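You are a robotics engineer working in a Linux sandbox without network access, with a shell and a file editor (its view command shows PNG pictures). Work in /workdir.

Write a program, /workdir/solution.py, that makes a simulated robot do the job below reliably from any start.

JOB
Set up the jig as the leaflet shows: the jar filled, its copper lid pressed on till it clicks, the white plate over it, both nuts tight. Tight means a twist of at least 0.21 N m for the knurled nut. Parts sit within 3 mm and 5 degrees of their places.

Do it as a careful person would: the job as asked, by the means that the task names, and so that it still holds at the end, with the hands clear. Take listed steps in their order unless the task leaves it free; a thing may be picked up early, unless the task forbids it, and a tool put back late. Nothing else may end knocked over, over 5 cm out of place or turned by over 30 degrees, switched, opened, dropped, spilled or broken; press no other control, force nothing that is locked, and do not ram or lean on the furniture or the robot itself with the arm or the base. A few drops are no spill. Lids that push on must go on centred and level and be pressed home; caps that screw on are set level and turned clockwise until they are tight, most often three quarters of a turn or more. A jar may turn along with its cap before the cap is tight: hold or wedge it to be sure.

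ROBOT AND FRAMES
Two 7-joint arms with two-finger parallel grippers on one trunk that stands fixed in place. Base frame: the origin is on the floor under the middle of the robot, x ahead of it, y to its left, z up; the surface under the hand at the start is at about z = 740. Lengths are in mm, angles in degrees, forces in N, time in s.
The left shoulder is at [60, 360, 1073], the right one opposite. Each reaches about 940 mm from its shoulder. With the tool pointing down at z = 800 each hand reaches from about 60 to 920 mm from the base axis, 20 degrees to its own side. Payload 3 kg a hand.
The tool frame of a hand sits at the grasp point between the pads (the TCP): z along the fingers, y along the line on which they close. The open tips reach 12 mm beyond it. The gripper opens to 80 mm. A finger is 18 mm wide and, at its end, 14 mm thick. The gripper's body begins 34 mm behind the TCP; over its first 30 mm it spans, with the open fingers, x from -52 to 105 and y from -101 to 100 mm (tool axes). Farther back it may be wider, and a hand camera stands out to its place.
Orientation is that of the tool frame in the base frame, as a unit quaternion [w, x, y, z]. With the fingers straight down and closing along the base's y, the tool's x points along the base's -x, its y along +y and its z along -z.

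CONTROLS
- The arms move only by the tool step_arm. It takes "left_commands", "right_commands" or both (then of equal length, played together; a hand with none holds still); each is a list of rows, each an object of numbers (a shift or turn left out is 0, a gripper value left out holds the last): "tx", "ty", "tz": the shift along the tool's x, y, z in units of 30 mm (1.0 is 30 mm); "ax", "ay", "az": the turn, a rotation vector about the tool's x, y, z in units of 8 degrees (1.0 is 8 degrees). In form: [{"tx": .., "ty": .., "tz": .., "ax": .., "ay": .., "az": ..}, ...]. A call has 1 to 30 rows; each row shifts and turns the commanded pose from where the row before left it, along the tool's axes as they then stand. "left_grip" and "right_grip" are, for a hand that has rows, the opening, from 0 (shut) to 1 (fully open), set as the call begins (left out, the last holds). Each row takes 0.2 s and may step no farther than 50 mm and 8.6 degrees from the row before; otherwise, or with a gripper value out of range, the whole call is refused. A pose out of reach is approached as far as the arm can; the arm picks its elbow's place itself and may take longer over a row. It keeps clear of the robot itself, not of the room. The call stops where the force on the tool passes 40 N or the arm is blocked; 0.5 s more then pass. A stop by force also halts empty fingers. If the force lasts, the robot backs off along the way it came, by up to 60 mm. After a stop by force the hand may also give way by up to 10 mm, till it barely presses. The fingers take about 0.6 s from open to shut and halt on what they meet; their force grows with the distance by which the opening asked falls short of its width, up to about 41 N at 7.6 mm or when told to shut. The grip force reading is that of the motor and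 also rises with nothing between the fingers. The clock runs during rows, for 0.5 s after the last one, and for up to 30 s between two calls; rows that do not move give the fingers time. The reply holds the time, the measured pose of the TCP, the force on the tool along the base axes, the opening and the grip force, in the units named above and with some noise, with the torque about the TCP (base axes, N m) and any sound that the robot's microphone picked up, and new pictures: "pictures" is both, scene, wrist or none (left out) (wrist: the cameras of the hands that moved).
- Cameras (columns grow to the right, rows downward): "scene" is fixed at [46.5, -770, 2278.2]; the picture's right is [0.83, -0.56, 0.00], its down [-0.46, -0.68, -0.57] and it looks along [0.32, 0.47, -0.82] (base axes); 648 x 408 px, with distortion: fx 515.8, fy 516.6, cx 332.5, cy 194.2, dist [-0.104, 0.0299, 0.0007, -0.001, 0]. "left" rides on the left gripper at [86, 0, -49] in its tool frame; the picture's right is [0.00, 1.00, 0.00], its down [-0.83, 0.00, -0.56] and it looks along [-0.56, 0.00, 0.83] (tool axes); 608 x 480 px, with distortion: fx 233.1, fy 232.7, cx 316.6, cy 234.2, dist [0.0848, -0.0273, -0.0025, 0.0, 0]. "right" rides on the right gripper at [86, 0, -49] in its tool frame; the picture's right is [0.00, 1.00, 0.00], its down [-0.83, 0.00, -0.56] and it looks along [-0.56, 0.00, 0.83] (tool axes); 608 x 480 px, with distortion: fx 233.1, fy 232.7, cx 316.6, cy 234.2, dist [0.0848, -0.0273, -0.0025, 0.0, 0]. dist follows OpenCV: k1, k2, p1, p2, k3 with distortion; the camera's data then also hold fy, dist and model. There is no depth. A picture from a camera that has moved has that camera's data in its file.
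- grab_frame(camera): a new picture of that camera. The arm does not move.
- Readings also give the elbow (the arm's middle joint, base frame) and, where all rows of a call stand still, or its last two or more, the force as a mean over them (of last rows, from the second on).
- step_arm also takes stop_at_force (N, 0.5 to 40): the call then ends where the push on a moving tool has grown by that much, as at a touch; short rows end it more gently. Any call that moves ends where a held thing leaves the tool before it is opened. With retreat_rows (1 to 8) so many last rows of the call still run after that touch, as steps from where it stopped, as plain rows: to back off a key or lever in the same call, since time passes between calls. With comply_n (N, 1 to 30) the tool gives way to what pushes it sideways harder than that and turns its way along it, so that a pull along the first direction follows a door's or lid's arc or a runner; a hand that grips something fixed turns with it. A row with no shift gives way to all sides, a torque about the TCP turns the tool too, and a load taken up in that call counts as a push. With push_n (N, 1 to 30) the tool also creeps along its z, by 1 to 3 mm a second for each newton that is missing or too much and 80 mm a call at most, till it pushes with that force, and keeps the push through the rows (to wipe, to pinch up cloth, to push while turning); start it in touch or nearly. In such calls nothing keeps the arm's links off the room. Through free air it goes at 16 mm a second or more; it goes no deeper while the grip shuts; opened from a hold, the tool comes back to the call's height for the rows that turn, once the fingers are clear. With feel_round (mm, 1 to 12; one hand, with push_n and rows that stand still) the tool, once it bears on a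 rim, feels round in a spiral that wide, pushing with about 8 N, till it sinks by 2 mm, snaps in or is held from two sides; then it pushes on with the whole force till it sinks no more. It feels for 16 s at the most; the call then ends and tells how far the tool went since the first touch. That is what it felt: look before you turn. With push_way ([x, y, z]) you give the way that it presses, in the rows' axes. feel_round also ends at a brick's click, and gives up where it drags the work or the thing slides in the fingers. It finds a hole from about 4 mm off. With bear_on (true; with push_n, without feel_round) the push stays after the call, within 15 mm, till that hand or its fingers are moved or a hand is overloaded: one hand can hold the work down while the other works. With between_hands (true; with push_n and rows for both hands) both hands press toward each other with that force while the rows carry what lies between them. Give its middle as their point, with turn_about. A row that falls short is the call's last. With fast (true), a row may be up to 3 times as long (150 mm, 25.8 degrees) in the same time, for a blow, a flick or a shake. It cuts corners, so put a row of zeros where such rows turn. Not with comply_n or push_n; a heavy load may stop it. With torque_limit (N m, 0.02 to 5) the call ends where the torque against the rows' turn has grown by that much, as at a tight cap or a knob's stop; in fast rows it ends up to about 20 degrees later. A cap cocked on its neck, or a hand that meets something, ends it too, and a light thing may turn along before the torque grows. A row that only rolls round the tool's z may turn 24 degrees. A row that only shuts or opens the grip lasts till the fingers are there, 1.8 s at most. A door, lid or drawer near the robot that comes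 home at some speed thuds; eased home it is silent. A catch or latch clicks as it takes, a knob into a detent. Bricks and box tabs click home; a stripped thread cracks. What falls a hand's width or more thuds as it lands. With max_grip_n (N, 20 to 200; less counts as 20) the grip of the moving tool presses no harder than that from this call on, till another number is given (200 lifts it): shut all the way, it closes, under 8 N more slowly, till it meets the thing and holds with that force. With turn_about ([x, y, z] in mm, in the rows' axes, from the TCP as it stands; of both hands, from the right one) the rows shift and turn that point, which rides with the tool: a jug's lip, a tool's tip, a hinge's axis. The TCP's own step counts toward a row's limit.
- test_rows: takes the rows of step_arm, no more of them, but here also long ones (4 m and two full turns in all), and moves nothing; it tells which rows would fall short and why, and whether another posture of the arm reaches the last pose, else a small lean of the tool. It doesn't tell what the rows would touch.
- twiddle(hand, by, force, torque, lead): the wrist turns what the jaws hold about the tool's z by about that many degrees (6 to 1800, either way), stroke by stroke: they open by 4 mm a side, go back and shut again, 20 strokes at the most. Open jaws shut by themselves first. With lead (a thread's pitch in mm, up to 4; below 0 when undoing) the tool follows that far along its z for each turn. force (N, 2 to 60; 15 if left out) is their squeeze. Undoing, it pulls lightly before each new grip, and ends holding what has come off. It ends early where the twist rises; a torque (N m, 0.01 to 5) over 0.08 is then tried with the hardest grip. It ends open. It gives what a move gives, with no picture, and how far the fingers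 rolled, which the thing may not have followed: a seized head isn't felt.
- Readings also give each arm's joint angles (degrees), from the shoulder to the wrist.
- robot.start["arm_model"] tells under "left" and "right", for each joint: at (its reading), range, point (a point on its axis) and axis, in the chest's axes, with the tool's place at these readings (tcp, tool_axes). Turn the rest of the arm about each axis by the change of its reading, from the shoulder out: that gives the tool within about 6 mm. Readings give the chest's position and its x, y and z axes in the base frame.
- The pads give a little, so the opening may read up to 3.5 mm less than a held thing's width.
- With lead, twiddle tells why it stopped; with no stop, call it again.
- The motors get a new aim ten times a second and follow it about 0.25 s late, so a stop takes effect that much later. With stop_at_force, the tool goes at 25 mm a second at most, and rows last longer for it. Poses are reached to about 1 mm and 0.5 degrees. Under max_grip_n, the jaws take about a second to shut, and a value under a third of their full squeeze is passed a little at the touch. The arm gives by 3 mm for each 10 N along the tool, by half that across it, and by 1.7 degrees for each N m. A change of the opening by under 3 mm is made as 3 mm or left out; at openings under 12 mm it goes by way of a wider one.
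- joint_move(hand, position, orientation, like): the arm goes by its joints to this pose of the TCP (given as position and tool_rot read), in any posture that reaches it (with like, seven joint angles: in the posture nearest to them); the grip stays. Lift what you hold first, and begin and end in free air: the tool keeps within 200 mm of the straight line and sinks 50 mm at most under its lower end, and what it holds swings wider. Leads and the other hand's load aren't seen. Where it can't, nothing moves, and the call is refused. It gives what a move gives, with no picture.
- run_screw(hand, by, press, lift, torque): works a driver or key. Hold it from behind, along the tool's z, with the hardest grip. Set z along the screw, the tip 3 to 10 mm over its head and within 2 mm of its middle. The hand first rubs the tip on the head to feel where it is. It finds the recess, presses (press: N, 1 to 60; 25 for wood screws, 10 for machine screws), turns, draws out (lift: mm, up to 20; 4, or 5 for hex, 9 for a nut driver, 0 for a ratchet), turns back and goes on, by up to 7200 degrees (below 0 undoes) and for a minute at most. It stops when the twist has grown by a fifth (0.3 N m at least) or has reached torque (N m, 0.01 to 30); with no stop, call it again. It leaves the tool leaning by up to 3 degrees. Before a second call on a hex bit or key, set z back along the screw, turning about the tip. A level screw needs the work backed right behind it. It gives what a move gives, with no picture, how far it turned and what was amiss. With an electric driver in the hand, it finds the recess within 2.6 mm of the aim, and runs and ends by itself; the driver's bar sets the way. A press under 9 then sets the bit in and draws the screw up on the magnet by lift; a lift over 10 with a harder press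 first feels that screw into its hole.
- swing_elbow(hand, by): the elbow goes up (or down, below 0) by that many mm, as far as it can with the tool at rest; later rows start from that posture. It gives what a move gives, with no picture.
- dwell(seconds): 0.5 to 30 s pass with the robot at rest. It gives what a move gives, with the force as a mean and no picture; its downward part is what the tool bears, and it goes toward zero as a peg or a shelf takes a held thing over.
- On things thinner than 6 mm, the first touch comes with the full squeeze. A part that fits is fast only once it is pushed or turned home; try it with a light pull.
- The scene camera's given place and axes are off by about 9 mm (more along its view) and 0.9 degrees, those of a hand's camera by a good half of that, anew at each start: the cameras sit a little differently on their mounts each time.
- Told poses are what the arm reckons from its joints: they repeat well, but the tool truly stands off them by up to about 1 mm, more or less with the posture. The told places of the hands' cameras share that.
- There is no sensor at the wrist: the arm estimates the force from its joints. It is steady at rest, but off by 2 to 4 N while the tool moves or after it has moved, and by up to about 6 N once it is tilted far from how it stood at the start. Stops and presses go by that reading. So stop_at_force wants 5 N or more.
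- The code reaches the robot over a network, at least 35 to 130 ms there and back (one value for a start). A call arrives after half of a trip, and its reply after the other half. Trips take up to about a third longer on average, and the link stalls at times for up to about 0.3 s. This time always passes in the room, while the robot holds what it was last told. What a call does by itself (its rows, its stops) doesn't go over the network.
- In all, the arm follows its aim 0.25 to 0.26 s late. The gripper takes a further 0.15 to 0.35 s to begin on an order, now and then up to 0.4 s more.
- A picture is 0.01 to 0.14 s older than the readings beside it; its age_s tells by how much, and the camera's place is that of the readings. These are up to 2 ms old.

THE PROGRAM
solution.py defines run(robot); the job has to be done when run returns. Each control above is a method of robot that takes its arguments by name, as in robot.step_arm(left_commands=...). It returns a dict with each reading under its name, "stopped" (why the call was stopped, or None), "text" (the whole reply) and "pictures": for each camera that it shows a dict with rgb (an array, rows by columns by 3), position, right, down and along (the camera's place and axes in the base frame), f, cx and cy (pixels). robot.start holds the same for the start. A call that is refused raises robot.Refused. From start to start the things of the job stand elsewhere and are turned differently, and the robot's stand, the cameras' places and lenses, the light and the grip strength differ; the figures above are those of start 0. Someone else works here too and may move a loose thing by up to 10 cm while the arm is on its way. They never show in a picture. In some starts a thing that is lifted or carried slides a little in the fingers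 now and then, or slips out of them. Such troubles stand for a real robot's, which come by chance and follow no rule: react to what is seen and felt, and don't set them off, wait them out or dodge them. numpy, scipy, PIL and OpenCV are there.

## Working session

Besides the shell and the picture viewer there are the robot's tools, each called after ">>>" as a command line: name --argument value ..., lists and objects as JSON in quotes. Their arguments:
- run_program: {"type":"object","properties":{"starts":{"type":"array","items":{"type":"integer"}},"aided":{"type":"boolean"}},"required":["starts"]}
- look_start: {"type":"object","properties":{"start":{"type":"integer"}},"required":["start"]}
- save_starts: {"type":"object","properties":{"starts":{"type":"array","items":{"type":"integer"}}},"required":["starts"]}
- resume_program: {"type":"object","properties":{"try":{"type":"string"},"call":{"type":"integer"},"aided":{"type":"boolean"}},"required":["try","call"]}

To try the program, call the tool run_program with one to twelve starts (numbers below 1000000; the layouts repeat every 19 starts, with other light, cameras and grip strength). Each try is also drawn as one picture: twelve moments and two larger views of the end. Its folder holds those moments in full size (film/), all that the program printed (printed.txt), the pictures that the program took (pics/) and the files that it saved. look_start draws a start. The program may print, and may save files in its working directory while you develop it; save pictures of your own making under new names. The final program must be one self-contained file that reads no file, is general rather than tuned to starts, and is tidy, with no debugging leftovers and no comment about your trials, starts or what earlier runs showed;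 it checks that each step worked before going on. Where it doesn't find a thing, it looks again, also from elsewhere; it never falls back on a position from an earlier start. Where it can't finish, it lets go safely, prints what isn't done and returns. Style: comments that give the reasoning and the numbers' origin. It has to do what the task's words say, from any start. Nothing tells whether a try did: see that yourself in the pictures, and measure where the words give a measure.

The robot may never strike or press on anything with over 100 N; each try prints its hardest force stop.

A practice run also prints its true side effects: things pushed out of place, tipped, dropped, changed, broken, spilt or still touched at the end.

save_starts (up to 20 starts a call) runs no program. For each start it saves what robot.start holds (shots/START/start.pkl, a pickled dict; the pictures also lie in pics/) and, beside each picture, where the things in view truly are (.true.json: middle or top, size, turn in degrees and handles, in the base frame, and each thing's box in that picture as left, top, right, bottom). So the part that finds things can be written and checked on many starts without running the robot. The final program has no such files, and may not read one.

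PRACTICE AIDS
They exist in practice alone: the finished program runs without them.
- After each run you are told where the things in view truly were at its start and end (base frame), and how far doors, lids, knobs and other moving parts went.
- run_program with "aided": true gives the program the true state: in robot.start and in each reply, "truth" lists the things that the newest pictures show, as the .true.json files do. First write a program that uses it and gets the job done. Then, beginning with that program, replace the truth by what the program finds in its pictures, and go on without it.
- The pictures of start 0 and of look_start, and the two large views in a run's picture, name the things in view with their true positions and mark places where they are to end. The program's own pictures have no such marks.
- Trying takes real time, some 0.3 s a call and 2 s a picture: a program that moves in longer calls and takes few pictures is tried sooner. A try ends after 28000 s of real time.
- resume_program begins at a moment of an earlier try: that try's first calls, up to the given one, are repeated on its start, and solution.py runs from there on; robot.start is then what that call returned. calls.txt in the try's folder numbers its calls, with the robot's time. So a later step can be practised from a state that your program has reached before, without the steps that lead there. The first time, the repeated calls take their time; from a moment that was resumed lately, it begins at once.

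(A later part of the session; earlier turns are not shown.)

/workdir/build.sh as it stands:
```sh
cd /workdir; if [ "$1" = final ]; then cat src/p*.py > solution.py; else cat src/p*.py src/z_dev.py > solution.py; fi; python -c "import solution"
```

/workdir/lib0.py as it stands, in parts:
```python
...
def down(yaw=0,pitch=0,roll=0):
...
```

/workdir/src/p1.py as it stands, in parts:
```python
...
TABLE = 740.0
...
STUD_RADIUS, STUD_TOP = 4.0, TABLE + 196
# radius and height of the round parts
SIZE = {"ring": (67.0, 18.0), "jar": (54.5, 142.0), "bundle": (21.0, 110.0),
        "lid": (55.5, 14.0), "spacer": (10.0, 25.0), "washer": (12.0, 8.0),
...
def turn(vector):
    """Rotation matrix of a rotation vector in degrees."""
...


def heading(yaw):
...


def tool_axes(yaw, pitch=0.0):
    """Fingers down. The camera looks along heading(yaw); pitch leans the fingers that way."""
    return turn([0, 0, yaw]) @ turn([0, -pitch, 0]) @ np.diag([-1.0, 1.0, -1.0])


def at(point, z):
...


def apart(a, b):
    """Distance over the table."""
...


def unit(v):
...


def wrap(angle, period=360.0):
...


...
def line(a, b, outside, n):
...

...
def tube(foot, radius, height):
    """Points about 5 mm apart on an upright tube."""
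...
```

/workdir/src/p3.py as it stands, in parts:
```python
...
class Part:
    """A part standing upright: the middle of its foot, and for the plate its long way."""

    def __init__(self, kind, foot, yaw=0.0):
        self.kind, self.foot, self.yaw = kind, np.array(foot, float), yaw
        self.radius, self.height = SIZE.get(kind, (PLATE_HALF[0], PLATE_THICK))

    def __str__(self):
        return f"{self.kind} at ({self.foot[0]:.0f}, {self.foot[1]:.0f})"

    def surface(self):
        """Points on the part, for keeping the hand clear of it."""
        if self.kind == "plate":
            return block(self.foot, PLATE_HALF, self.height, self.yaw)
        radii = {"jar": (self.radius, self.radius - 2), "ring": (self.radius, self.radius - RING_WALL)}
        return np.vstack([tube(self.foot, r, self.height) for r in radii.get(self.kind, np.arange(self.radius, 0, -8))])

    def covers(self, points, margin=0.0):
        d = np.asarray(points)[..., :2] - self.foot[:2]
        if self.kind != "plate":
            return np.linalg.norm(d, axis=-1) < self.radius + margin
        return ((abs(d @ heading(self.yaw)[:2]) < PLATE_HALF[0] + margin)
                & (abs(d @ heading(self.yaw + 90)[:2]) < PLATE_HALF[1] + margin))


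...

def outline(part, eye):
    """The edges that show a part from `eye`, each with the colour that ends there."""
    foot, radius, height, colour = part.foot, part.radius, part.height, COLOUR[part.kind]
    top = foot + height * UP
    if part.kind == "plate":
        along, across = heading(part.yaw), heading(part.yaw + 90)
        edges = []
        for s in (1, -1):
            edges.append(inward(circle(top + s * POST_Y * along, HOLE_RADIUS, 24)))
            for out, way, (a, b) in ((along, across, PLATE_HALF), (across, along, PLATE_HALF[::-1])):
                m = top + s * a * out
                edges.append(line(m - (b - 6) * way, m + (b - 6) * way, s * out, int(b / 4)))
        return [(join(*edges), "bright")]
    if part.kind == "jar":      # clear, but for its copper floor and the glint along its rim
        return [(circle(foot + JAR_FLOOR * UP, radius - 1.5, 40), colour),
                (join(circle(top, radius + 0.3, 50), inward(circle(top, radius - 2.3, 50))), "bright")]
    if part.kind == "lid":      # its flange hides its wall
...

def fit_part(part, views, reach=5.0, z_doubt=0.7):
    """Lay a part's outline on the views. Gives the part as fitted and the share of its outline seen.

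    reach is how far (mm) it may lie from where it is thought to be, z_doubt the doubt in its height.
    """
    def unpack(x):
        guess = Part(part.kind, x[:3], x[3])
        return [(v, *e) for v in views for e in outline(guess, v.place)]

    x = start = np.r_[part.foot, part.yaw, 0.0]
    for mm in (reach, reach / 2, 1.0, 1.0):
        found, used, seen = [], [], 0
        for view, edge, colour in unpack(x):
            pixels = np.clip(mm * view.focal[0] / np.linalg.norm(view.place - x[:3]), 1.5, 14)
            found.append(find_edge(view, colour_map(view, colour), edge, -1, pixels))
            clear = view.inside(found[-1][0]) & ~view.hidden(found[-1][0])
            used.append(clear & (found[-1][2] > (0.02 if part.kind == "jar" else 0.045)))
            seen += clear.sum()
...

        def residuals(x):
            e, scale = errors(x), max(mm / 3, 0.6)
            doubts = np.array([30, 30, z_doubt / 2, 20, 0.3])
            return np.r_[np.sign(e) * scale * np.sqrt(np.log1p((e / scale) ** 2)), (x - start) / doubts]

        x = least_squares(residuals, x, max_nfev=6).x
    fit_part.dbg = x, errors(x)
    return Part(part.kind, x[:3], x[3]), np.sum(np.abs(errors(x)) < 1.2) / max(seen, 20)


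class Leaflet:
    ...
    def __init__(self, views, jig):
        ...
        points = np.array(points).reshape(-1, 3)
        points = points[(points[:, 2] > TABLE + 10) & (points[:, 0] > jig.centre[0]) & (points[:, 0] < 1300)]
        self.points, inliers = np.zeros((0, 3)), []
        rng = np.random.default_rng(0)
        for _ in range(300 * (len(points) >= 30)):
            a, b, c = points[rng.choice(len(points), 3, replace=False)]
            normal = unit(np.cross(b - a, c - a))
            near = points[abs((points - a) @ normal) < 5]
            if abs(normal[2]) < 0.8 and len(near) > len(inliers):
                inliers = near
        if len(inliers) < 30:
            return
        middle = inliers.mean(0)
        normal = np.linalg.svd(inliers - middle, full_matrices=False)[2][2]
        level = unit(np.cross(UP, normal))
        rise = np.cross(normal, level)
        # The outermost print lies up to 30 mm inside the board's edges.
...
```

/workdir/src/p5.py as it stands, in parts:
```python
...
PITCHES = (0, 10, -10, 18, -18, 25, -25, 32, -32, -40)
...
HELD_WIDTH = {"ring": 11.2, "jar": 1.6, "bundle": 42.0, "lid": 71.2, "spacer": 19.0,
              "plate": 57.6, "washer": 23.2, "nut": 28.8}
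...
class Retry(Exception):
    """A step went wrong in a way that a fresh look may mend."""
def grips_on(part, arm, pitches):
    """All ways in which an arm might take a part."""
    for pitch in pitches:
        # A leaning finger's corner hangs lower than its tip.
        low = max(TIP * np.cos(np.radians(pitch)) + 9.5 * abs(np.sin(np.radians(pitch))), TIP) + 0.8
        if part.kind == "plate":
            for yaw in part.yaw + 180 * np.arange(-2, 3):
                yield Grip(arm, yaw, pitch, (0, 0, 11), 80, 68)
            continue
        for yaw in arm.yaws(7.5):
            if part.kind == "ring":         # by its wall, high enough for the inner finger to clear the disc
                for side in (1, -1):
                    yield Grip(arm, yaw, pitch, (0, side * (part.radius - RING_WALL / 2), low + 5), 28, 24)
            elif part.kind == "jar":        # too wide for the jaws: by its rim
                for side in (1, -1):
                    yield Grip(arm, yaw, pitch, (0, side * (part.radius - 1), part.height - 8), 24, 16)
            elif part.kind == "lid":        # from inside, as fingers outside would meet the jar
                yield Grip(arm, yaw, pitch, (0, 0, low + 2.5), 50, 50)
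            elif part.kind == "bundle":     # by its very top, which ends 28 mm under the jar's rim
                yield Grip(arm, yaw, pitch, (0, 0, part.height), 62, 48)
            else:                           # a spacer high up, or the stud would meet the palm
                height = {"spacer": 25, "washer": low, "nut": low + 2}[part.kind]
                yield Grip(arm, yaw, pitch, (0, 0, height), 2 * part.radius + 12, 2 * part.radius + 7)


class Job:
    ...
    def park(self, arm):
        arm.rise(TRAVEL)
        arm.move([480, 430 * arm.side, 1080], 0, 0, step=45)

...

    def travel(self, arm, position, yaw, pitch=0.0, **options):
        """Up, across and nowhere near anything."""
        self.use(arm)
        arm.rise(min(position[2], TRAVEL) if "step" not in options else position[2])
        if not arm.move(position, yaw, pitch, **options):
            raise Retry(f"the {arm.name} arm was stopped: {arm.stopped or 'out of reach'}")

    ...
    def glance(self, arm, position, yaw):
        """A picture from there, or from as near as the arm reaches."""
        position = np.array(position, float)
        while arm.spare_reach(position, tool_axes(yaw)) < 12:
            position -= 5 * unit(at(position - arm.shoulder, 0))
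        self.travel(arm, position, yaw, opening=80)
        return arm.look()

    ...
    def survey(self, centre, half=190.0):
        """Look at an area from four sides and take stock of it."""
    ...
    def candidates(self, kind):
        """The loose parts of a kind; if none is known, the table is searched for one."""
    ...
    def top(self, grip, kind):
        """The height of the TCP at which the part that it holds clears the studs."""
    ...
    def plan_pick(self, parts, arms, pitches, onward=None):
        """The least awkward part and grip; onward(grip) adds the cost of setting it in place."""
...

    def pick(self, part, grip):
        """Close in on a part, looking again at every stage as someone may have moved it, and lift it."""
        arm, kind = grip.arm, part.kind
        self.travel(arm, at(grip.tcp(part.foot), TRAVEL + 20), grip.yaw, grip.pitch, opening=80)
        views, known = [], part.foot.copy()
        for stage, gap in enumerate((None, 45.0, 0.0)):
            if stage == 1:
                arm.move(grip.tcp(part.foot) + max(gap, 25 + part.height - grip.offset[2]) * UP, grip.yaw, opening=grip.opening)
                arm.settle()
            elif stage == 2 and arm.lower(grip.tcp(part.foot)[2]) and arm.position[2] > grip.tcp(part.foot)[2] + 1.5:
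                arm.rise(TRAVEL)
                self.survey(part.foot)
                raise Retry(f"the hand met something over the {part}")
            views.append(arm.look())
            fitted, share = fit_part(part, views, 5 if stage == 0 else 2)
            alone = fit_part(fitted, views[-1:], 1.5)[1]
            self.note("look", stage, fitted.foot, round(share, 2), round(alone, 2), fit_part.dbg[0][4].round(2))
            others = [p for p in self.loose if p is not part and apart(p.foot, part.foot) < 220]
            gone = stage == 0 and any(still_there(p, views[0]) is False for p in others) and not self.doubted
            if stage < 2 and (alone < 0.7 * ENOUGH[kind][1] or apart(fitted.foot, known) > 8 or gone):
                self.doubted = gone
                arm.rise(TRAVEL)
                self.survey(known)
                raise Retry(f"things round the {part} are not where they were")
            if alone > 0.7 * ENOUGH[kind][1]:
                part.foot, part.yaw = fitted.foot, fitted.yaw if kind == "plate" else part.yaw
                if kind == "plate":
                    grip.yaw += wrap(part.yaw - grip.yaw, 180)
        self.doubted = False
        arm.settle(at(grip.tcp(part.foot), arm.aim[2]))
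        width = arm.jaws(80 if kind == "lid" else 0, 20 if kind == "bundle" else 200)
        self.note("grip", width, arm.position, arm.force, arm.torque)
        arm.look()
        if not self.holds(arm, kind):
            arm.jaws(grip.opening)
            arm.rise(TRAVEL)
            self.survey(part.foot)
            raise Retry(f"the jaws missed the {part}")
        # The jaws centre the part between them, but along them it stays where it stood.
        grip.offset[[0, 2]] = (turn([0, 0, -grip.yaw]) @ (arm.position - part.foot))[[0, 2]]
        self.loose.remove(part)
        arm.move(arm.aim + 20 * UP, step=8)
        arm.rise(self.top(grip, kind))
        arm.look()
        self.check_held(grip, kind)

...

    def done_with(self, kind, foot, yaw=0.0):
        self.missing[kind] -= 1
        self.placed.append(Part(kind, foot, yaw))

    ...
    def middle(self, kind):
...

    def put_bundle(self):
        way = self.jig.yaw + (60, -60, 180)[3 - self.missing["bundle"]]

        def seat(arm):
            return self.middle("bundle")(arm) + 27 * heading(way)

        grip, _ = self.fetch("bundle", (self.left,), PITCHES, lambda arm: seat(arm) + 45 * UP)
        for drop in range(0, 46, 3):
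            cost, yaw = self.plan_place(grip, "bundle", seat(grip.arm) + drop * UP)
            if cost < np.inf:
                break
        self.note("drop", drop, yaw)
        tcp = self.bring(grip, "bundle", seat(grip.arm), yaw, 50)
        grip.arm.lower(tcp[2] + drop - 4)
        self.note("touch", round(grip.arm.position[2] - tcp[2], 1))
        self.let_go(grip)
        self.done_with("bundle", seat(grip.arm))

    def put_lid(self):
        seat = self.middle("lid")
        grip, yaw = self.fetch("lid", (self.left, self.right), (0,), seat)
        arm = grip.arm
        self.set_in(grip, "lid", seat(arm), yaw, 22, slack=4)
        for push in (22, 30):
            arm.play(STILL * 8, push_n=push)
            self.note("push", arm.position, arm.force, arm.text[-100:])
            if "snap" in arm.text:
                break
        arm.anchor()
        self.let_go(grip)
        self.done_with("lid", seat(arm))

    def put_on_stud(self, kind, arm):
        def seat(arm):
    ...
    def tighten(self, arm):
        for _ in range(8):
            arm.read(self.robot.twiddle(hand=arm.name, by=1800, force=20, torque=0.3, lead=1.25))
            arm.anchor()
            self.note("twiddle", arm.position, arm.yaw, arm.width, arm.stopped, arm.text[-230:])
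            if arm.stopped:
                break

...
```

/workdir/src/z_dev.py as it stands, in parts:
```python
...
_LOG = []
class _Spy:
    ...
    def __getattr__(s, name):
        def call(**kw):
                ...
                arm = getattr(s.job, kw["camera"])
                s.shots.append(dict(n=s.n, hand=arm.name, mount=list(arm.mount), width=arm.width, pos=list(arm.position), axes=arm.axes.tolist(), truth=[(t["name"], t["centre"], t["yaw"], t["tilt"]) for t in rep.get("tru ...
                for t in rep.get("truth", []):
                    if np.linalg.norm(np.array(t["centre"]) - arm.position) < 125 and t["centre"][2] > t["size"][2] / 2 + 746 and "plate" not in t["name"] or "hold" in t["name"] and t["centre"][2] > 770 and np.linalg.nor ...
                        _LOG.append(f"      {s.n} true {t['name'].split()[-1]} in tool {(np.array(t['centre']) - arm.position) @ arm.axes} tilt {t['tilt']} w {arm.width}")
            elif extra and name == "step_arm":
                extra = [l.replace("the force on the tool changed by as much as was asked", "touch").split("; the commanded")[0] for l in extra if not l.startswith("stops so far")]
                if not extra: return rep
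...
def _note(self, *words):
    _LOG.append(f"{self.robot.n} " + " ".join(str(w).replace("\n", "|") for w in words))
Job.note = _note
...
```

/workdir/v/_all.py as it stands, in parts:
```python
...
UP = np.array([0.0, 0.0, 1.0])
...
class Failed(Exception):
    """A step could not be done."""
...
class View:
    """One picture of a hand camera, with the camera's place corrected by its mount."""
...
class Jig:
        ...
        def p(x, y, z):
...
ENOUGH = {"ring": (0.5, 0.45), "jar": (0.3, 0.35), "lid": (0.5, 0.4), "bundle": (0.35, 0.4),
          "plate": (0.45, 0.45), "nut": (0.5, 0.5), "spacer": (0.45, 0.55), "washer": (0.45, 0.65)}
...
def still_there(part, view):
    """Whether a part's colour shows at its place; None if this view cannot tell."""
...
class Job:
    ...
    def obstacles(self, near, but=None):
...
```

```bash
cd /workdir && cp -r src src_v1 && python - <<'EOF'
import re
def sub(f,a,b,n=1):
    s=open(f).read(); assert s.count(a)>=1,(f,a); open(f,'w').write(s.replace(a,b) if n==0 else s.replace(a,b,n))
sub('src/p1.py','''def tool_axes(yaw, pitch=0.0):
    """Fingers down. The camera looks along heading(yaw); pitch leans the fingers that way."""
    return turn([0, 0, yaw]) @ turn([0, -pitch, 0]) @ np.diag([-1.0, 1.0, -1.0])
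''','''def tool_axes(yaw, pitch=0.0, roll=0.0):
    """Fingers down. The camera looks along heading(yaw); pitch leans the fingers that way."""
    return Rotation.from_euler("ZYX", [yaw, -pitch, roll], degrees=True).as_matrix() * (-1, 1, -1)


def tool_angles(axes, near):
    """Yaw, pitch and roll of a tool frame; the yaw lies within half a turn of `near`."""
    yaw, lean, roll = Rotation.from_matrix(axes * (-1, 1, -1)).as_euler("ZYX", degrees=True)
    return np.array([near + wrap(yaw - near), -lean, roll])
''')
sub('src/p1.py','"bundle": (21.0, 110.0)','"bundle": (22.0, 110.0)')
sub('src/p3.py','if abs(normal[2]) < 0.8 and len','if np.hypot(*normal[:2]) > 0.6 and len')
sub('src/p3.py','''    """A part standing upright: the middle of its foot, and for the plate its long way."""

    def __init__(self, kind, foot, yaw=0.0):
        self.kind, self.foot, self.yaw = kind, np.array(foot, float), yaw
''','''    """The middle of a part's foot, its yaw (the plate's long way, the jar's label) and its tilt."""

    def __init__(self, kind, foot, yaw=0.0, tilt=(0.0, 0.0)):
        self.kind, self.foot, self.yaw, self.tilt = kind, np.array(foot, float), yaw, np.array(tilt)
''')
sub('src/p3.py','''def outline(part, eye):
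    """The edges that show a part from `eye`, each with the colour that ends there."""
    foot,''','''def outline(part, eye):
    """The edges that show a part from `eye`, each with the colour that ends there."""
    axes = turn([*part.tilt, 0])
    return [((part.foot + (points - part.foot) @ axes.T, tangents @ axes.T, outsides @ axes.T), colour)
            for (points, tangents, outsides), colour in upright_outline(part, part.foot + (eye - part.foot) @ axes)]


def upright_outline(part, eye):
    foot,''')
sub('src/p3.py','def fit_part(part, views, reach=5.0, z_doubt=0.7):','def fit_part(part, views, reach=5.0, z_doubt=0.7, tilt_doubt=0.01):')
sub('src/p3.py','guess = Part(part.kind, x[:3], x[3])','guess = Part(part.kind, x[:3], x[3], x[5:])')
sub('src/p3.py','np.r_[part.foot, part.yaw, 0.0]','np.r_[part.foot, part.yaw, 0.0, part.tilt]')
sub('src/p3.py','[30, 30, z_doubt / 2, 20, 0.3]','[30, 30, z_doubt / 2, 20, 0.3, tilt_doubt / 2, tilt_doubt / 2]')
sub('src/p3.py','return Part(part.kind, x[:3], x[3]), np','return Part(part.kind, x[:3], x[3], x[5:]), np')
sub('src/p3.py','''        return np.vstack([tube(self.foot, r, self.height) for r in radii.get(self.kind, np.arange(self.radius, 0, -8))])''','''        return np.vstack([tube(self.foot, r, self.height) for r in radii.get(self.kind, np.arange(self.radius, 0, -8))])''')
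EOF
cat > src/p4.py <<'EOF'


# ---------------------------------------------------------------------------
# The arms
# ---------------------------------------------------------------------------
TIP = 12.0                      # the finger tips reach this far past the TCP
TRAVEL = STUD_TOP + 35          # at this height of the TCP an empty hand clears the studs
STILL = [{}]


class Arm:
    """One arm. step_arm's rows are relative, so the pose last asked for is kept here."""

    def __init__(self, robot, name):
        self.robot, self.name, self.side = robot, name, 1 if name == "left" else -1
        self.shoulder = np.array([60.0, 360.0 * self.side, 1073.0])
        self.mid_yaw = -60.0 * self.side    # the last joint turns 140 degrees either way from here
        self.mount, self.jig, self.stud = np.zeros(6), None, None
        self.read(robot.start)
        self.anchor()

    def read(self, reply):
        w, x, y, z = reply[self.name + "_tool_rot"]
        self.axes = Rotation.from_quat([x, y, z, w]).as_matrix()
        self.position = np.array(reply[self.name + "_position"], float)
        self.force = np.array(reply[self.name + "_ft_force"], float)
        self.torque = np.array(reply[self.name + "_wrist_torque"], float)
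        self.width = reply[self.name + "_gripper_width"]
        self.stopped, self.text = reply.get("stopped"), reply.get("text", "")

    def anchor(self):
        """Take the measured pose as the one asked for: so it is after a stop or a felt move."""
        self.aim, self.angles = self.position.copy(), tool_angles(self.axes, self.mid_yaw)

    def play(self, rows, opening=None, **options):
        options[self.name + "_commands"] = rows
        if opening is not None:
            options[self.name + "_grip"] = float(np.clip(opening / 80, 0, 1))
        self.read(self.robot.step_arm(**options))

    def rows_to(self, position, angles, step):
        """A straight line. The yaw is not wrapped, so that the wrist stays within its range."""
        n = int(max(np.linalg.norm(position - self.aim) / step, np.linalg.norm(angles - self.angles) / 6.5)) + 1
        frames = [tool_axes(*a) for a in np.linspace(self.angles, angles, n + 1)]
        rows = []
        for axes, following in zip(frames, frames[1:]):
            shift = axes.T @ (position - self.aim) / n / 30
            spin = Rotation.from_matrix(axes.T @ following).as_rotvec(degrees=True) / 8
            rows.append(dict(zip(("tx", "ty", "tz", "ax", "ay", "az"), map(float, [*shift, *spin]))))
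        return rows

    def move(self, position, angles=None, step=35.0, opening=None, **options):
        """Go there in a straight line. Gives False if something stopped the arm on its way."""
        position, angles = np.array(position, float), self.angles if angles is None else np.array(angles, float)
        rows, start = self.rows_to(position, angles, step), self.aim
        while rows:
            self.play(rows[:30], opening, **options)
            rows = rows[30:]
            if self.stopped and "as much as was asked" in self.stopped:
                # After a touch the aim lies on the line, as far as the tool got.
                way = unit(position - start)
                self.aim = start + way * ((self.position - start) @ way)
                return False
            if self.stopped or "out of reach" in self.text:
                self.anchor()
                return False
        self.aim, self.angles = position, angles
        return True

    def settle(self, position, angles):
        """A short move in free air; then take out what it missed by (friction leaves up to 1 mm)."""
        for attempt in range(4):
            skew = np.degrees(Rotation.from_matrix(self.axes.T @ tool_axes(*angles)).magnitude())
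            if apart(self.position, position) < 0.3 and abs(self.position[2] - position[2]) < 1 and skew < 0.4:
                break
            if attempt:
                self.anchor()
            self.move(position, angles, step=15)

    def lower(self, z, force=7.0):
        """Go straight down to z, unless something is touched first. Gives True at a touch."""
        return not self.move(at(self.aim, z), step=4.0, stop_at_force=force)

    def rise(self, z, step=25.0):
        if self.aim[2] < z - 0.5:
            self.move(at(self.aim, z), step=step)

    def jaws(self, opening, force=200.0):
        self.play(STILL, opening, max_grip_n=force)
        return self.width

    def look(self):
        return View(self.robot.grab_frame(camera=self.name)["pictures"][self.name], self.mount, self.width)

    def spare_reach(self, position, axes):
        """How far the arm is from being stretched out.

        By the robot's arm_model the last joint lies 207 mm behind the TCP and 88 mm to the side
        of the wrist, and the wrist gets at most 719 mm from the shoulder.
        """
        d = position - 207 * axes[:, 2] - self.shoulder
        along = d @ axes[:, 2]
        return 719 - np.hypot(np.linalg.norm(d - along * axes[:, 2]) - 88, along)

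    def yaws(self, step):
        return self.mid_yaw + np.arange(-135, 135.1, step)


# The hand behind the fingers as boxes in the tool frame (low and high corner).
HAND = np.array([[[-26, -101, -175], [26, 101, -35]],       # body
                 [[-56, -18, -88], [-25, 18, -40]],         # block opposite the camera
                 [[25, -20, -120], [110, 20, -46]],         # camera and its bracket
                 [[-48, -48, -280], [48, 48, -105]],        # flange
                 [[-110, -110, -290], [110, 110, -150]]])   # wrist, however it stands


def outside_by(gaps):
    """Signed distance from a box, given how far a point lies outside it along each axis."""
    return np.linalg.norm(np.maximum(gaps, 0), axis=-1) + np.minimum(gaps.max(-1), 0)


def clearances(position, axes, opening, obstacles):
    """The gaps from the fingers, and from the rest of the hand, to the obstacles or the table."""
    lowest = position[2] + np.minimum(HAND[:, 0] * axes[2], HAND[:, 1] * axes[2]).sum(1).min()
    tips = position[2] + TIP * axes[2, 2] - 9 * abs(axes[2, 0])
    # What lies lower than the finger tips is not in their way.
    local = (obstacles[obstacles[:, 2] > min(tips - 0.5, lowest - 6)] - position) @ axes
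    body = outside_by(np.maximum(HAND[:, 0, None] - local, local - HAND[:, 1, None])).min(initial=50)
    # A finger is 14.5 mm thick at its end and slants outward to 26 mm at its root.
    x, y, z = abs(local[:, 0]), abs(local[:, 1]) - opening / 2, local[:, 2]
    across = np.maximum(-y, y - np.interp(z, (-21, -4), (26, 14.5)))
    fingers = outside_by(np.c_[x - np.interp(z, (-21, -19), (11, 9)), across, np.maximum(z - TIP, -40 - z)])
    return fingers.min(initial=50), min(body, lowest - TABLE)


class Grip:
    """How a part is held: the tool's offset from its foot and the tool's axes, both at a yaw of 0."""

    def __init__(self, arm, yaw, pitch, offset, opening, release):
        self.arm, self.yaw, self.pitch, self.stance = arm, yaw, pitch, tool_axes(0, pitch)
        self.offset, self.opening, self.release = np.array(offset, float), opening, release

    def pose(self, foot, yaw=None):
        """The TCP and the tool's angles that stand the part upright on a spot."""
        yaw = self.yaw if yaw is None else yaw
        spin = turn([0, 0, yaw])
        return foot + spin @ self.offset, tool_angles(spin @ self.stance, yaw)

    def cost(self, foot, yaw, opening, obstacles, top, least_gap=1.0):
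        """How awkward the pose is, on its way straight down from `top`; infinite if it cannot be."""
        spin, swing = turn([0, 0, yaw]), abs(yaw - self.arm.mid_yaw)
        position, axes = foot + spin @ self.offset, spin @ self.stance
        spare = min(self.arm.spare_reach(p, axes) for p in (position, at(position, top)))
        if spare < 5 or swing > 138:
            return np.inf
        fingers, body = clearances(position, axes, opening, obstacles)
        if fingers < least_gap or body < 5:
            return np.inf
        return (max(10 / max(fingers, 1) - 1, 0) + max(18 / (body - 3) - 1, 0) + max(30 / spare - 1, 0)
                + 0.15 * abs(self.pitch) + (swing / 110) ** 4 + 0.002 * abs(yaw))
EOF
```

```text
(no output)
```

```bash
cd /workdir && python - <<'EOF'
def sub(f,a,b,n=1):
    s=open(f).read(); assert s.count(a)>=1,(f,a); open(f,'w').write(s.replace(a,b) if n==0 else s.replace(a,b,n))
f='src/p5.py'
s=open(f).read()
a=s.index('    def pick(self, part, grip):'); b=s.index('    def done_with(')
s=s[:a]+'''    def pick(self, part, grip):
        """Close in on a part, looking again at every stage as someone may have moved it, and lift it."""
        arm, kind = grip.arm, part.kind
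        tcp, angles = grip.pose(part.foot)
        self.travel(arm, at(tcp, TRAVEL + 20), angles, opening=80)
        views, known = [], part.foot.copy()
        for stage in range(3):
            tcp, angles = grip.pose(part.foot)
            if stage == 1:
                above = tcp + max(45, 25 + part.height - grip.offset[2]) * UP
                arm.move(above, angles, opening=grip.opening)
                arm.settle(above, angles)
            elif stage == 2 and arm.lower(tcp[2]) and arm.position[2] > tcp[2] + 1.5:
                arm.rise(TRAVEL)
                self.survey(part.foot)
                raise Retry(f"the hand met something over the {part}")
            views.append(arm.look())
            fitted, share = fit_part(part, views, 5 if stage == 0 else 2)
            alone = fit_part(fitted, views[-1:], 1.5)[1]
            self.note("look", stage, fitted.foot, round(share, 2), round(alone, 2))
            others = [p for p in self.loose if p is not part and apart(p.foot, part.foot) < 220]
            gone = stage == 0 and any(still_there(p, views[0]) is False for p in others) and not self.doubted
            if stage < 2 and (alone < 0.7 * ENOUGH[kind][1] or apart(fitted.foot, known) > 8 or gone):
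                self.doubted = gone
                arm.rise(TRAVEL)
                self.survey(known)
                raise Retry(f"things round the {part} are not where they were")
            if alone > 0.7 * ENOUGH[kind][1]:
                part.foot, part.yaw = fitted.foot, fitted.yaw if kind == "plate" else part.yaw
                if kind == "plate":
                    grip.yaw += wrap(part.yaw - grip.yaw, 180)
        self.doubted = False
        tcp, angles = grip.pose(part.foot)
        arm.settle(at(tcp, arm.aim[2]), angles)
        width = arm.jaws(80 if kind == "lid" else 0, 20 if kind == "bundle" else 200)
        self.note("grip", width, arm.position, arm.force, arm.torque)
        arm.look()
        if not self.holds(arm, kind):
            arm.jaws(grip.opening)
            arm.rise(TRAVEL)
            self.survey(part.foot)
            raise Retry(f"the jaws missed the {part}")
        # The jaws centre the part between them, but along them it stays where it stood.
        grip.offset[[0, 2]] = (turn([0, 0, -grip.yaw]) @ (arm.position - part.foot))[[0, 2]]
        self.loose.remove(part)
        arm.rise(arm.aim[2] + 20, step=8)
        arm.look()
        self.check_held(grip, kind)
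        arm.rise(self.top(grip, kind))
        arm.look()
        self.check_held(grip, kind)

    doubted = False

    def note(self, *words):
        pass

    def holds(self, arm, kind):
        return abs(arm.width - HELD_WIDTH[kind]) < {"jar": 1.1, "bundle": 5.0}.get(kind, 3.0)

    def check_held(self, grip, kind):
        if not self.holds(grip.arm, kind):
            grip.arm.look()
            self.note("slipped", grip.arm.width, grip.arm.position, grip.arm.text[-300:])
            grip.arm.rise(TRAVEL)
            grip.arm.jaws(80)
            grip.arm.look()
            raise Failed(f"the {kind} slipped")

    def look_in_hand(self, grip, kind, yaw):
        arm = grip.arm
        view = arm.look()
        axes = arm.axes @ grip.stance.T
        tilt = Rotation.from_matrix(axes @ turn([0, 0, -yaw])).as_rotvec(degrees=True)
        guess = Part(kind, arm.position - axes @ grip.offset, yaw + tilt[2], tilt[:2])
        part, share = fit_part(guess, [view], 4, 3, 3)
        self.note("in hand", (part.foot - guess.foot) @ arm.axes, part.tilt - guess.tilt, round(share, 2), "centre",
                  (part.foot + turn([*part.tilt, 0]) @ UP * part.height / 2 - arm.position) @ arm.axes)
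        if kind in ("ring", "jar") and share > ENOUGH[kind][1]:
            axes = turn([*part.tilt, 0]) @ turn([0, 0, guess.yaw])
            grip.offset, grip.stance = axes.T @ (arm.position - part.foot), axes.T @ arm.axes

    def bring(self, grip, kind, foot, yaw, gap):
        """Carry the held part to `gap` over a place."""
        arm = grip.arm
        tcp, angles = grip.pose(foot, yaw)
        try:
            self.travel(arm, at(tcp, self.top(grip, kind)), angles, step=30)
        finally:
            self.check_held(grip, kind)
        arm.move(tcp + (gap + 6) * UP, step=25)
        self.check_held(grip, kind)
        self.look_in_hand(grip, kind, yaw)
        tcp, angles = grip.pose(foot, yaw)
        arm.settle(tcp + gap * UP, angles)
        arm.look()
        return tcp

    def let_go(self, grip):
        arm = grip.arm
        arm.jaws(grip.release)
        arm.rise(arm.aim[2] + 25, step=10)
        arm.rise(TRAVEL)
        arm.look()

    def set_in(self, grip, kind, foot, yaw, gap, slack=2.0):
        """Lower the held part till it rests. If it catches on the way, feel round for the way in."""
        arm = grip.arm
        z = self.bring(grip, kind, foot, yaw, gap)[2]
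        arm.lower(z - 6)
        self.note("touch", arm.position, round(arm.position[2] - z, 1), arm.force)
        if arm.position[2] > z + slack:
            arm.look()
            arm.play(STILL * 3, push_n=8, feel_round=4, push_way=list(map(float, arm.axes.T @ -UP)))
            self.note("felt", arm.position, round(arm.position[2] - z, 1))
            arm.anchor()
            if arm.position[2] > z + slack:
                arm.lower(z - 6)
        arm.look()
        self.check_held(grip, kind)
        if arm.position[2] > z + slack:
            raise Failed(f"the {kind} did not go in")

'''+s[b:]
a=s.index('    def put_bundle(self):'); b=s.index('    def put_lid(')
s=s[:a]+'''    def put_bundle(self):
        way, radius = ((41, 29), (139, 29), (-90, 24))[3 - self.missing["bundle"]]
        arm, known = self.left, {}
        foot = self.middle("bundle")(arm) + radius * heading(self.jig.yaw + way)
        obstacles = self.obstacles(foot)

        def onward(grip):
            """The cost, the yaw and the fall of the lowest release that the jar's rim and the studs allow."""
            key = (grip.pitch, grip.offset[0])
            if key not in known:
                yaws = arm.mid_yaw + wrap(self.jig.yaw + way + np.add.outer([0, 180], [-12, -6, 0, 6, 12]).ravel() - arm.mid_yaw)
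                known[key] = (np.inf, None, None)
                for yaw in yaws:
                    for fall in range(0, 31, 2):
                        cost = grip.cost(foot + fall * UP, yaw, 44, obstacles, self.top(grip, "bundle"), 0)
                        if cost < np.inf:
                            known[key] = min(known[key], (0.2 * cost + fall, yaw, fall))
                            break
            return known[key]

        cost, part, grip = self.plan_pick(self.candidates("bundle"), (arm,), PITCHES, lambda g: onward(g)[0])
        _, yaw, fall = onward(grip)
        self.note("plan", part, round(cost, 1), grip.yaw, grip.pitch, grip.offset, yaw, fall)
        self.pick(part, grip)
        tcp = self.bring(grip, "bundle", foot, yaw, 146)
        arm.lower(tcp[2] + fall - 3)
        self.note("touch", round(arm.position[2] - tcp[2], 1), foot)
        arm.look()
        self.let_go(grip)
        self.glance(arm, at(self.jig.centre, 1000) + 60 * heading(yaw), yaw)
        self.done_with("bundle", foot)

'''+s[b:]
open(f,'w').write(s)
sub(f,'''                yield Grip(arm, yaw, pitch, (0, 0, part.height), 62, 48)''','''                for x in (-4, 4):
                    yield Grip(arm, yaw, pitch, (x - 7 * np.sin(np.radians(pitch)), 0, part.height + 1), 62, 48)''')
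sub(f,'arm.move([480, 430 * arm.side, 1080], 0, 0, step=45)','arm.move([480, 430 * arm.side, 1080], (0, 0, 0), step=45)')
sub(f,'def travel(self, arm, position, yaw, pitch=0.0, **options):','def travel(self, arm, position, angles, **options):')
sub(f,'arm.move(position, yaw, pitch, **options)','arm.move(position, angles, **options)')
sub(f,'self.travel(arm, position, yaw, opening=80)','self.travel(arm, position, (yaw, 0, 0), opening=80)')
sub(f,'arm.position, arm.yaw, arm.width, arm.stopped, arm.text[-230:]','arm.position, arm.angles, arm.width, arm.stopped, [l for l in arm.text.split("\\n") if "roll" in l]')
sub(f,'self.note("push", arm.position, arm.force, arm.text[-100:])','self.note("push", arm.position, arm.force)')
f='src/z_dev.py'
s=open(f).read()
a=s.index('                for t in rep.get("truth"'); b=s.index('            elif extra')
s=s[:a]+'''                for t in rep.get("truth", []):
                    k = t["name"].split()[-1]; c = np.array(t["centre"])
                    if k == s.kind and arm.width < 79 and np.linalg.norm(c - arm.position) < (110 if k == "jar" else 75):
                        _LOG.append(f"      {s.n} true {k} in tool {(c - arm.position) @ arm.axes} tilt {t['tilt']} w {arm.width} at {c}")
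'''+s[b:]
s=s.replace('''    _LOG.append(f"{self.robot.n} "''','''    if words[0] == "==": self.robot.kind = [w for w in words[1].split() if not w.isdigit()][-1]
    _LOG.append(f"{self.robot.n} "''')
s=s.replace('''if not l.startswith("stops so far")]''','''if not l.startswith("stops so far") and "as much as was asked" not in l]''')
open(f,'w').write(s)
EOF
sh build.sh
```

```text
(no output)
```

>>> run_program --starts '[0,4,7,13]' --aided true

```text
start 0: the program ran to its end; ended at 440 s after 323 calls; force stops 0; side effects: none; picture: runs/015_start0/film.png
truly, at the start (base frame, mm): nest ring middle [847.0, -197.0, 749.0], turned -87.0 degrees; sample jar middle [804.0, 288.0, 811.0], turned -93.0 degrees; white hold-down plate middle [623.0, -185.0, 759.0], turned -87.0 degrees; sample bundle middle [593.0, 373.0, 795.0], turned -76.0 degrees; sample bundle middle [672.0, 378.0, 795.0], turned -93.0 degrees; sample bundle middle [798.0, 405.0, 795.0], turned -75.0 degrees; black spacer middle [795.0, -95.0, 752.0], turned -103.0 degrees; thick washer middle [739.0, -190.0, 744.0], turned -121.0 degrees; black spacer middle [755.0, -94.0, 752.0], turned -112.0 degrees; thick washer middle [719.0, -311.0, 744.0], turned -70.0 degrees; copper sample lid middle [598.0, 219.0, 747.0], turned -93.0 degrees; knurled nut middle [771.0, -340.0, 748.0], turned -84.0 degrees; knurled nut middle [823.0, -324.0, 748.0], turned -81.0 degrees; plate rest middle [623.0, -185.0, 747.0], turned -87.0 degrees
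truly, at the end (base frame, mm): nest ring middle [740.0, 49.0, 761.0], turned -108.0 degrees; sample jar middle [739.0, 48.0, 827.0], turned -90.0 degrees; white hold-down plate middle [623.0, -185.0, 759.0], turned -87.0 degrees; sample bundle middle [759.0, 67.0, 815.0], turned 154.0 degrees; sample bundle middle [715.0, 63.0, 815.0], turned -119.0 degrees; sample bundle middle [740.0, 25.0, 815.0], turned 90.0 degrees; black spacer middle [795.0, -95.0, 752.0], turned -103.0 degrees; thick washer middle [739.0, -190.0, 744.0], turned -121.0 degrees; black spacer middle [590.0, 50.0, 752.0], turned 149.0 degrees; thick washer middle [719.0, -311.0, 744.0], turned -70.0 degrees; copper sample lid middle [739.0, 48.0, 894.0], turned -108.0 degrees; knurled nut middle [771.0, -340.0, 748.0], turned -84.0 degrees; knurled nut middle [823.0, -324.0, 748.0], turned -81.0 degrees; plate rest middle [623.0, -185.0, 747.0], turned -87.0 degrees
197 bundle 3: the left arm was stopped: out of reach; trying again
323 y", line 1139, in set_in
    arm = grip.arm
          ^^^^^^^^
AttributeError: 'NoneType' object has no attribute 'arm'

start 4: the program ran to its end; ended at 216 s after 162 calls; force stops 0; side effects: none; picture: runs/015_start4/film.png
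truly, at the start (base frame, mm): nest ring middle [829.0, -141.0, 749.0], turned -109.0 degrees; sample jar middle [814.0, 287.0, 811.0], turned -78.0 degrees; white hold-down plate middle [603.0, -188.0, 759.0], turned -87.0 degrees; sample bundle middle [631.0, 460.0, 795.0], turned -101.0 degrees; sample bundle middle [708.0, 466.0, 795.0], turned -87.0 degrees; sample bundle middle [817.0, 430.0, 795.0], turned -25.0 degrees; black spacer middle [651.0, -25.0, 752.0], turned -70.0 degrees; thick washer middle [736.0, -267.0, 744.0], turned -80.0 degrees; black spacer middle [669.0, -159.0, 752.0], turned -89.0 degrees; thick washer middle [687.0, -259.0, 744.0], turned -93.0 degrees; copper sample lid middle [647.0, 327.0, 747.0], turned -61.0 degrees; knurled nut middle [881.0, -288.0, 748.0], turned -99.0 degrees; knurled nut middle [804.0, -273.0, 748.0], turned -59.0 degrees; plate rest middle [603.0, -188.0, 747.0], turned -87.0 degrees
truly, at the end (base frame, mm): nest ring middle [740.0, 50.0, 761.0], turned -144.0 degrees; sample jar middle [739.0, 52.0, 827.0], turned -88.0 degrees; white hold-down plate middle [603.0, -188.0, 759.0], turned -87.0 degrees; sample bundle middle [719.0, 468.0, 762.0], turned -86.0 degrees; sample bundle middle [761.0, 72.0, 815.0], turned 146.0 degrees; sample bundle middle [817.0, 430.0, 795.0], turned -25.0 degrees; black spacer middle [651.0, -25.0, 752.0], turned -70.0 degrees; thick washer middle [736.0, -267.0, 744.0], turned -80.0 degrees; black spacer middle [669.0, -159.0, 752.0], turned -89.0 degrees; thick washer middle [687.0, -259.0, 744.0], turned -93.0 degrees; copper sample lid middle [647.0, 327.0, 747.0], turned -61.0 degrees; knurled nut middle [881.0, -288.0, 748.0], turned -99.0 degrees; knurled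 nut middle [804.0, -273.0, 748.0], turned -59.0 degrees; plate rest middle [603.0, -188.0, 747.0], turned -87.0 degrees
162 e "solution.py", line 1099, in check_held
    raise Failed(f"the {kind} slipped")
<run_path>.Failed: the bundle slipped

start 7: the program ran to its end; ended at 340 s after 276 calls; force stops 0; side effects: none; picture: runs/015_start7/film.png
truly, at the start (base frame, mm): nest ring middle [837.0, -175.0, 749.0], turned -101.0 degrees; sample jar middle [838.0, 274.0, 811.0], turned -114.0 degrees; white hold-down plate middle [588.0, -194.0, 759.0], turned -84.0 degrees; sample bundle middle [609.0, 387.0, 795.0], turned -147.0 degrees; sample bundle middle [698.0, 463.0, 795.0], turned -68.0 degrees; sample bundle middle [835.0, 440.0, 795.0], turned -83.0 degrees; black spacer middle [651.0, -28.0, 752.0], turned -105.0 degrees; thick washer middle [712.0, -253.0, 744.0], turned -126.0 degrees; black spacer middle [666.0, -161.0, 752.0], turned -109.0 degrees; thick washer middle [638.0, -370.0, 744.0], turned -102.0 degrees; copper sample lid middle [609.0, 200.0, 747.0], turned -80.0 degrees; knurled nut middle [745.0, -341.0, 748.0], turned -76.0 degrees; knurled nut middle [892.0, -290.0, 748.0], turned -79.0 degrees; plate rest middle [588.0, -194.0, 747.0], turned -84.0 degrees
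truly, at the end (base frame, mm): nest ring middle [741.0, 50.0, 761.0], turned -129.0 degrees; sample jar middle [742.0, 52.0, 827.0], turned -89.0 degrees; white hold-down plate middle [588.0, -194.0, 759.0], turned -84.0 degrees; sample bundle middle [718.0, 70.0, 815.0], turned -171.0 degrees; sample bundle middle [763.0, 72.0, 815.0], turned 167.0 degrees; sample bundle middle [743.0, 29.0, 815.0], turned -39.0 degrees; black spacer middle [651.0, -28.0, 752.0], turned -105.0 degrees; thick washer middle [712.0, -253.0, 744.0], turned -126.0 degrees; black spacer middle [589.0, 50.0, 752.0], turned -148.0 degrees; thick washer middle [638.0, -370.0, 744.0], turned -102.0 degrees; copper sample lid middle [742.0, 52.0, 894.0], turned -88.0 degrees; knurled nut middle [745.0, -341.0, 748.0], turned -76.0 degrees; knurled nut middle [892.0, -290.0, 748.0], turned -79.0 degrees; plate rest middle [588.0, -194.0, 747.0], turned -84.0 degrees
276 y", line 1139, in set_in
    arm = grip.arm
          ^^^^^^^^
AttributeError: 'NoneType' object has no attribute 'arm'

start 13: the program ran to its end; ended at 344 s after 285 calls; force stops 0; side effects: none; picture: runs/015_start13/film.png
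truly, at the start (base frame, mm): nest ring middle [800.0, -178.0, 749.0], turned -104.0 degrees; sample jar middle [804.0, 281.0, 811.0], turned -49.0 degrees; white hold-down plate middle [603.0, -184.0, 759.0], turned -91.0 degrees; sample bundle middle [582.0, 429.0, 795.0], turned -148.0 degrees; sample bundle middle [666.0, 427.0, 795.0], turned -85.0 degrees; sample bundle middle [751.0, 436.0, 795.0], turned -75.0 degrees; black spacer middle [687.0, -138.0, 752.0], turned -61.0 degrees; thick washer middle [676.0, -242.0, 744.0], turned -93.0 degrees; black spacer middle [665.0, -180.0, 752.0], turned -85.0 degrees; thick washer middle [822.0, -330.0, 744.0], turned -74.0 degrees; copper sample lid middle [635.0, 312.0, 747.0], turned -101.0 degrees; knurled nut middle [770.0, -322.0, 748.0], turned -67.0 degrees; knurled nut middle [887.0, -310.0, 748.0], turned -77.0 degrees; plate rest middle [603.0, -184.0, 747.0], turned -91.0 degrees
truly, at the end (base frame, mm): nest ring middle [740.0, 51.0, 761.0], turned -125.0 degrees; sample jar middle [741.0, 52.0, 827.0], turned -95.0 degrees; white hold-down plate middle [603.0, -184.0, 759.0], turned -91.0 degrees; sample bundle middle [762.0, 71.0, 815.0], turned 81.0 degrees; sample bundle middle [739.0, 26.0, 815.0], turned 5.0 degrees; sample bundle middle [719.0, 71.0, 815.0], turned -105.0 degrees; black spacer middle [687.0, -138.0, 752.0], turned -61.0 degrees; thick washer middle [676.0, -242.0, 744.0], turned -93.0 degrees; black spacer middle [590.0, 50.0, 752.0], turned -70.0 degrees; thick washer middle [822.0, -330.0, 744.0], turned -74.0 degrees; copper sample lid middle [741.0, 52.0, 894.0], turned -126.0 degrees; knurled nut middle [770.0, -322.0, 748.0], turned -67.0 degrees; knurled nut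 middle [887.0, -310.0, 748.0], turned -77.0 degrees; plate rest middle [603.0, -184.0, 747.0], turned -91.0 degrees
285 y", line 1139, in set_in
    arm = grip.arm
          ^^^^^^^^
AttributeError: 'NoneType' object has no attribute 'arm'
```

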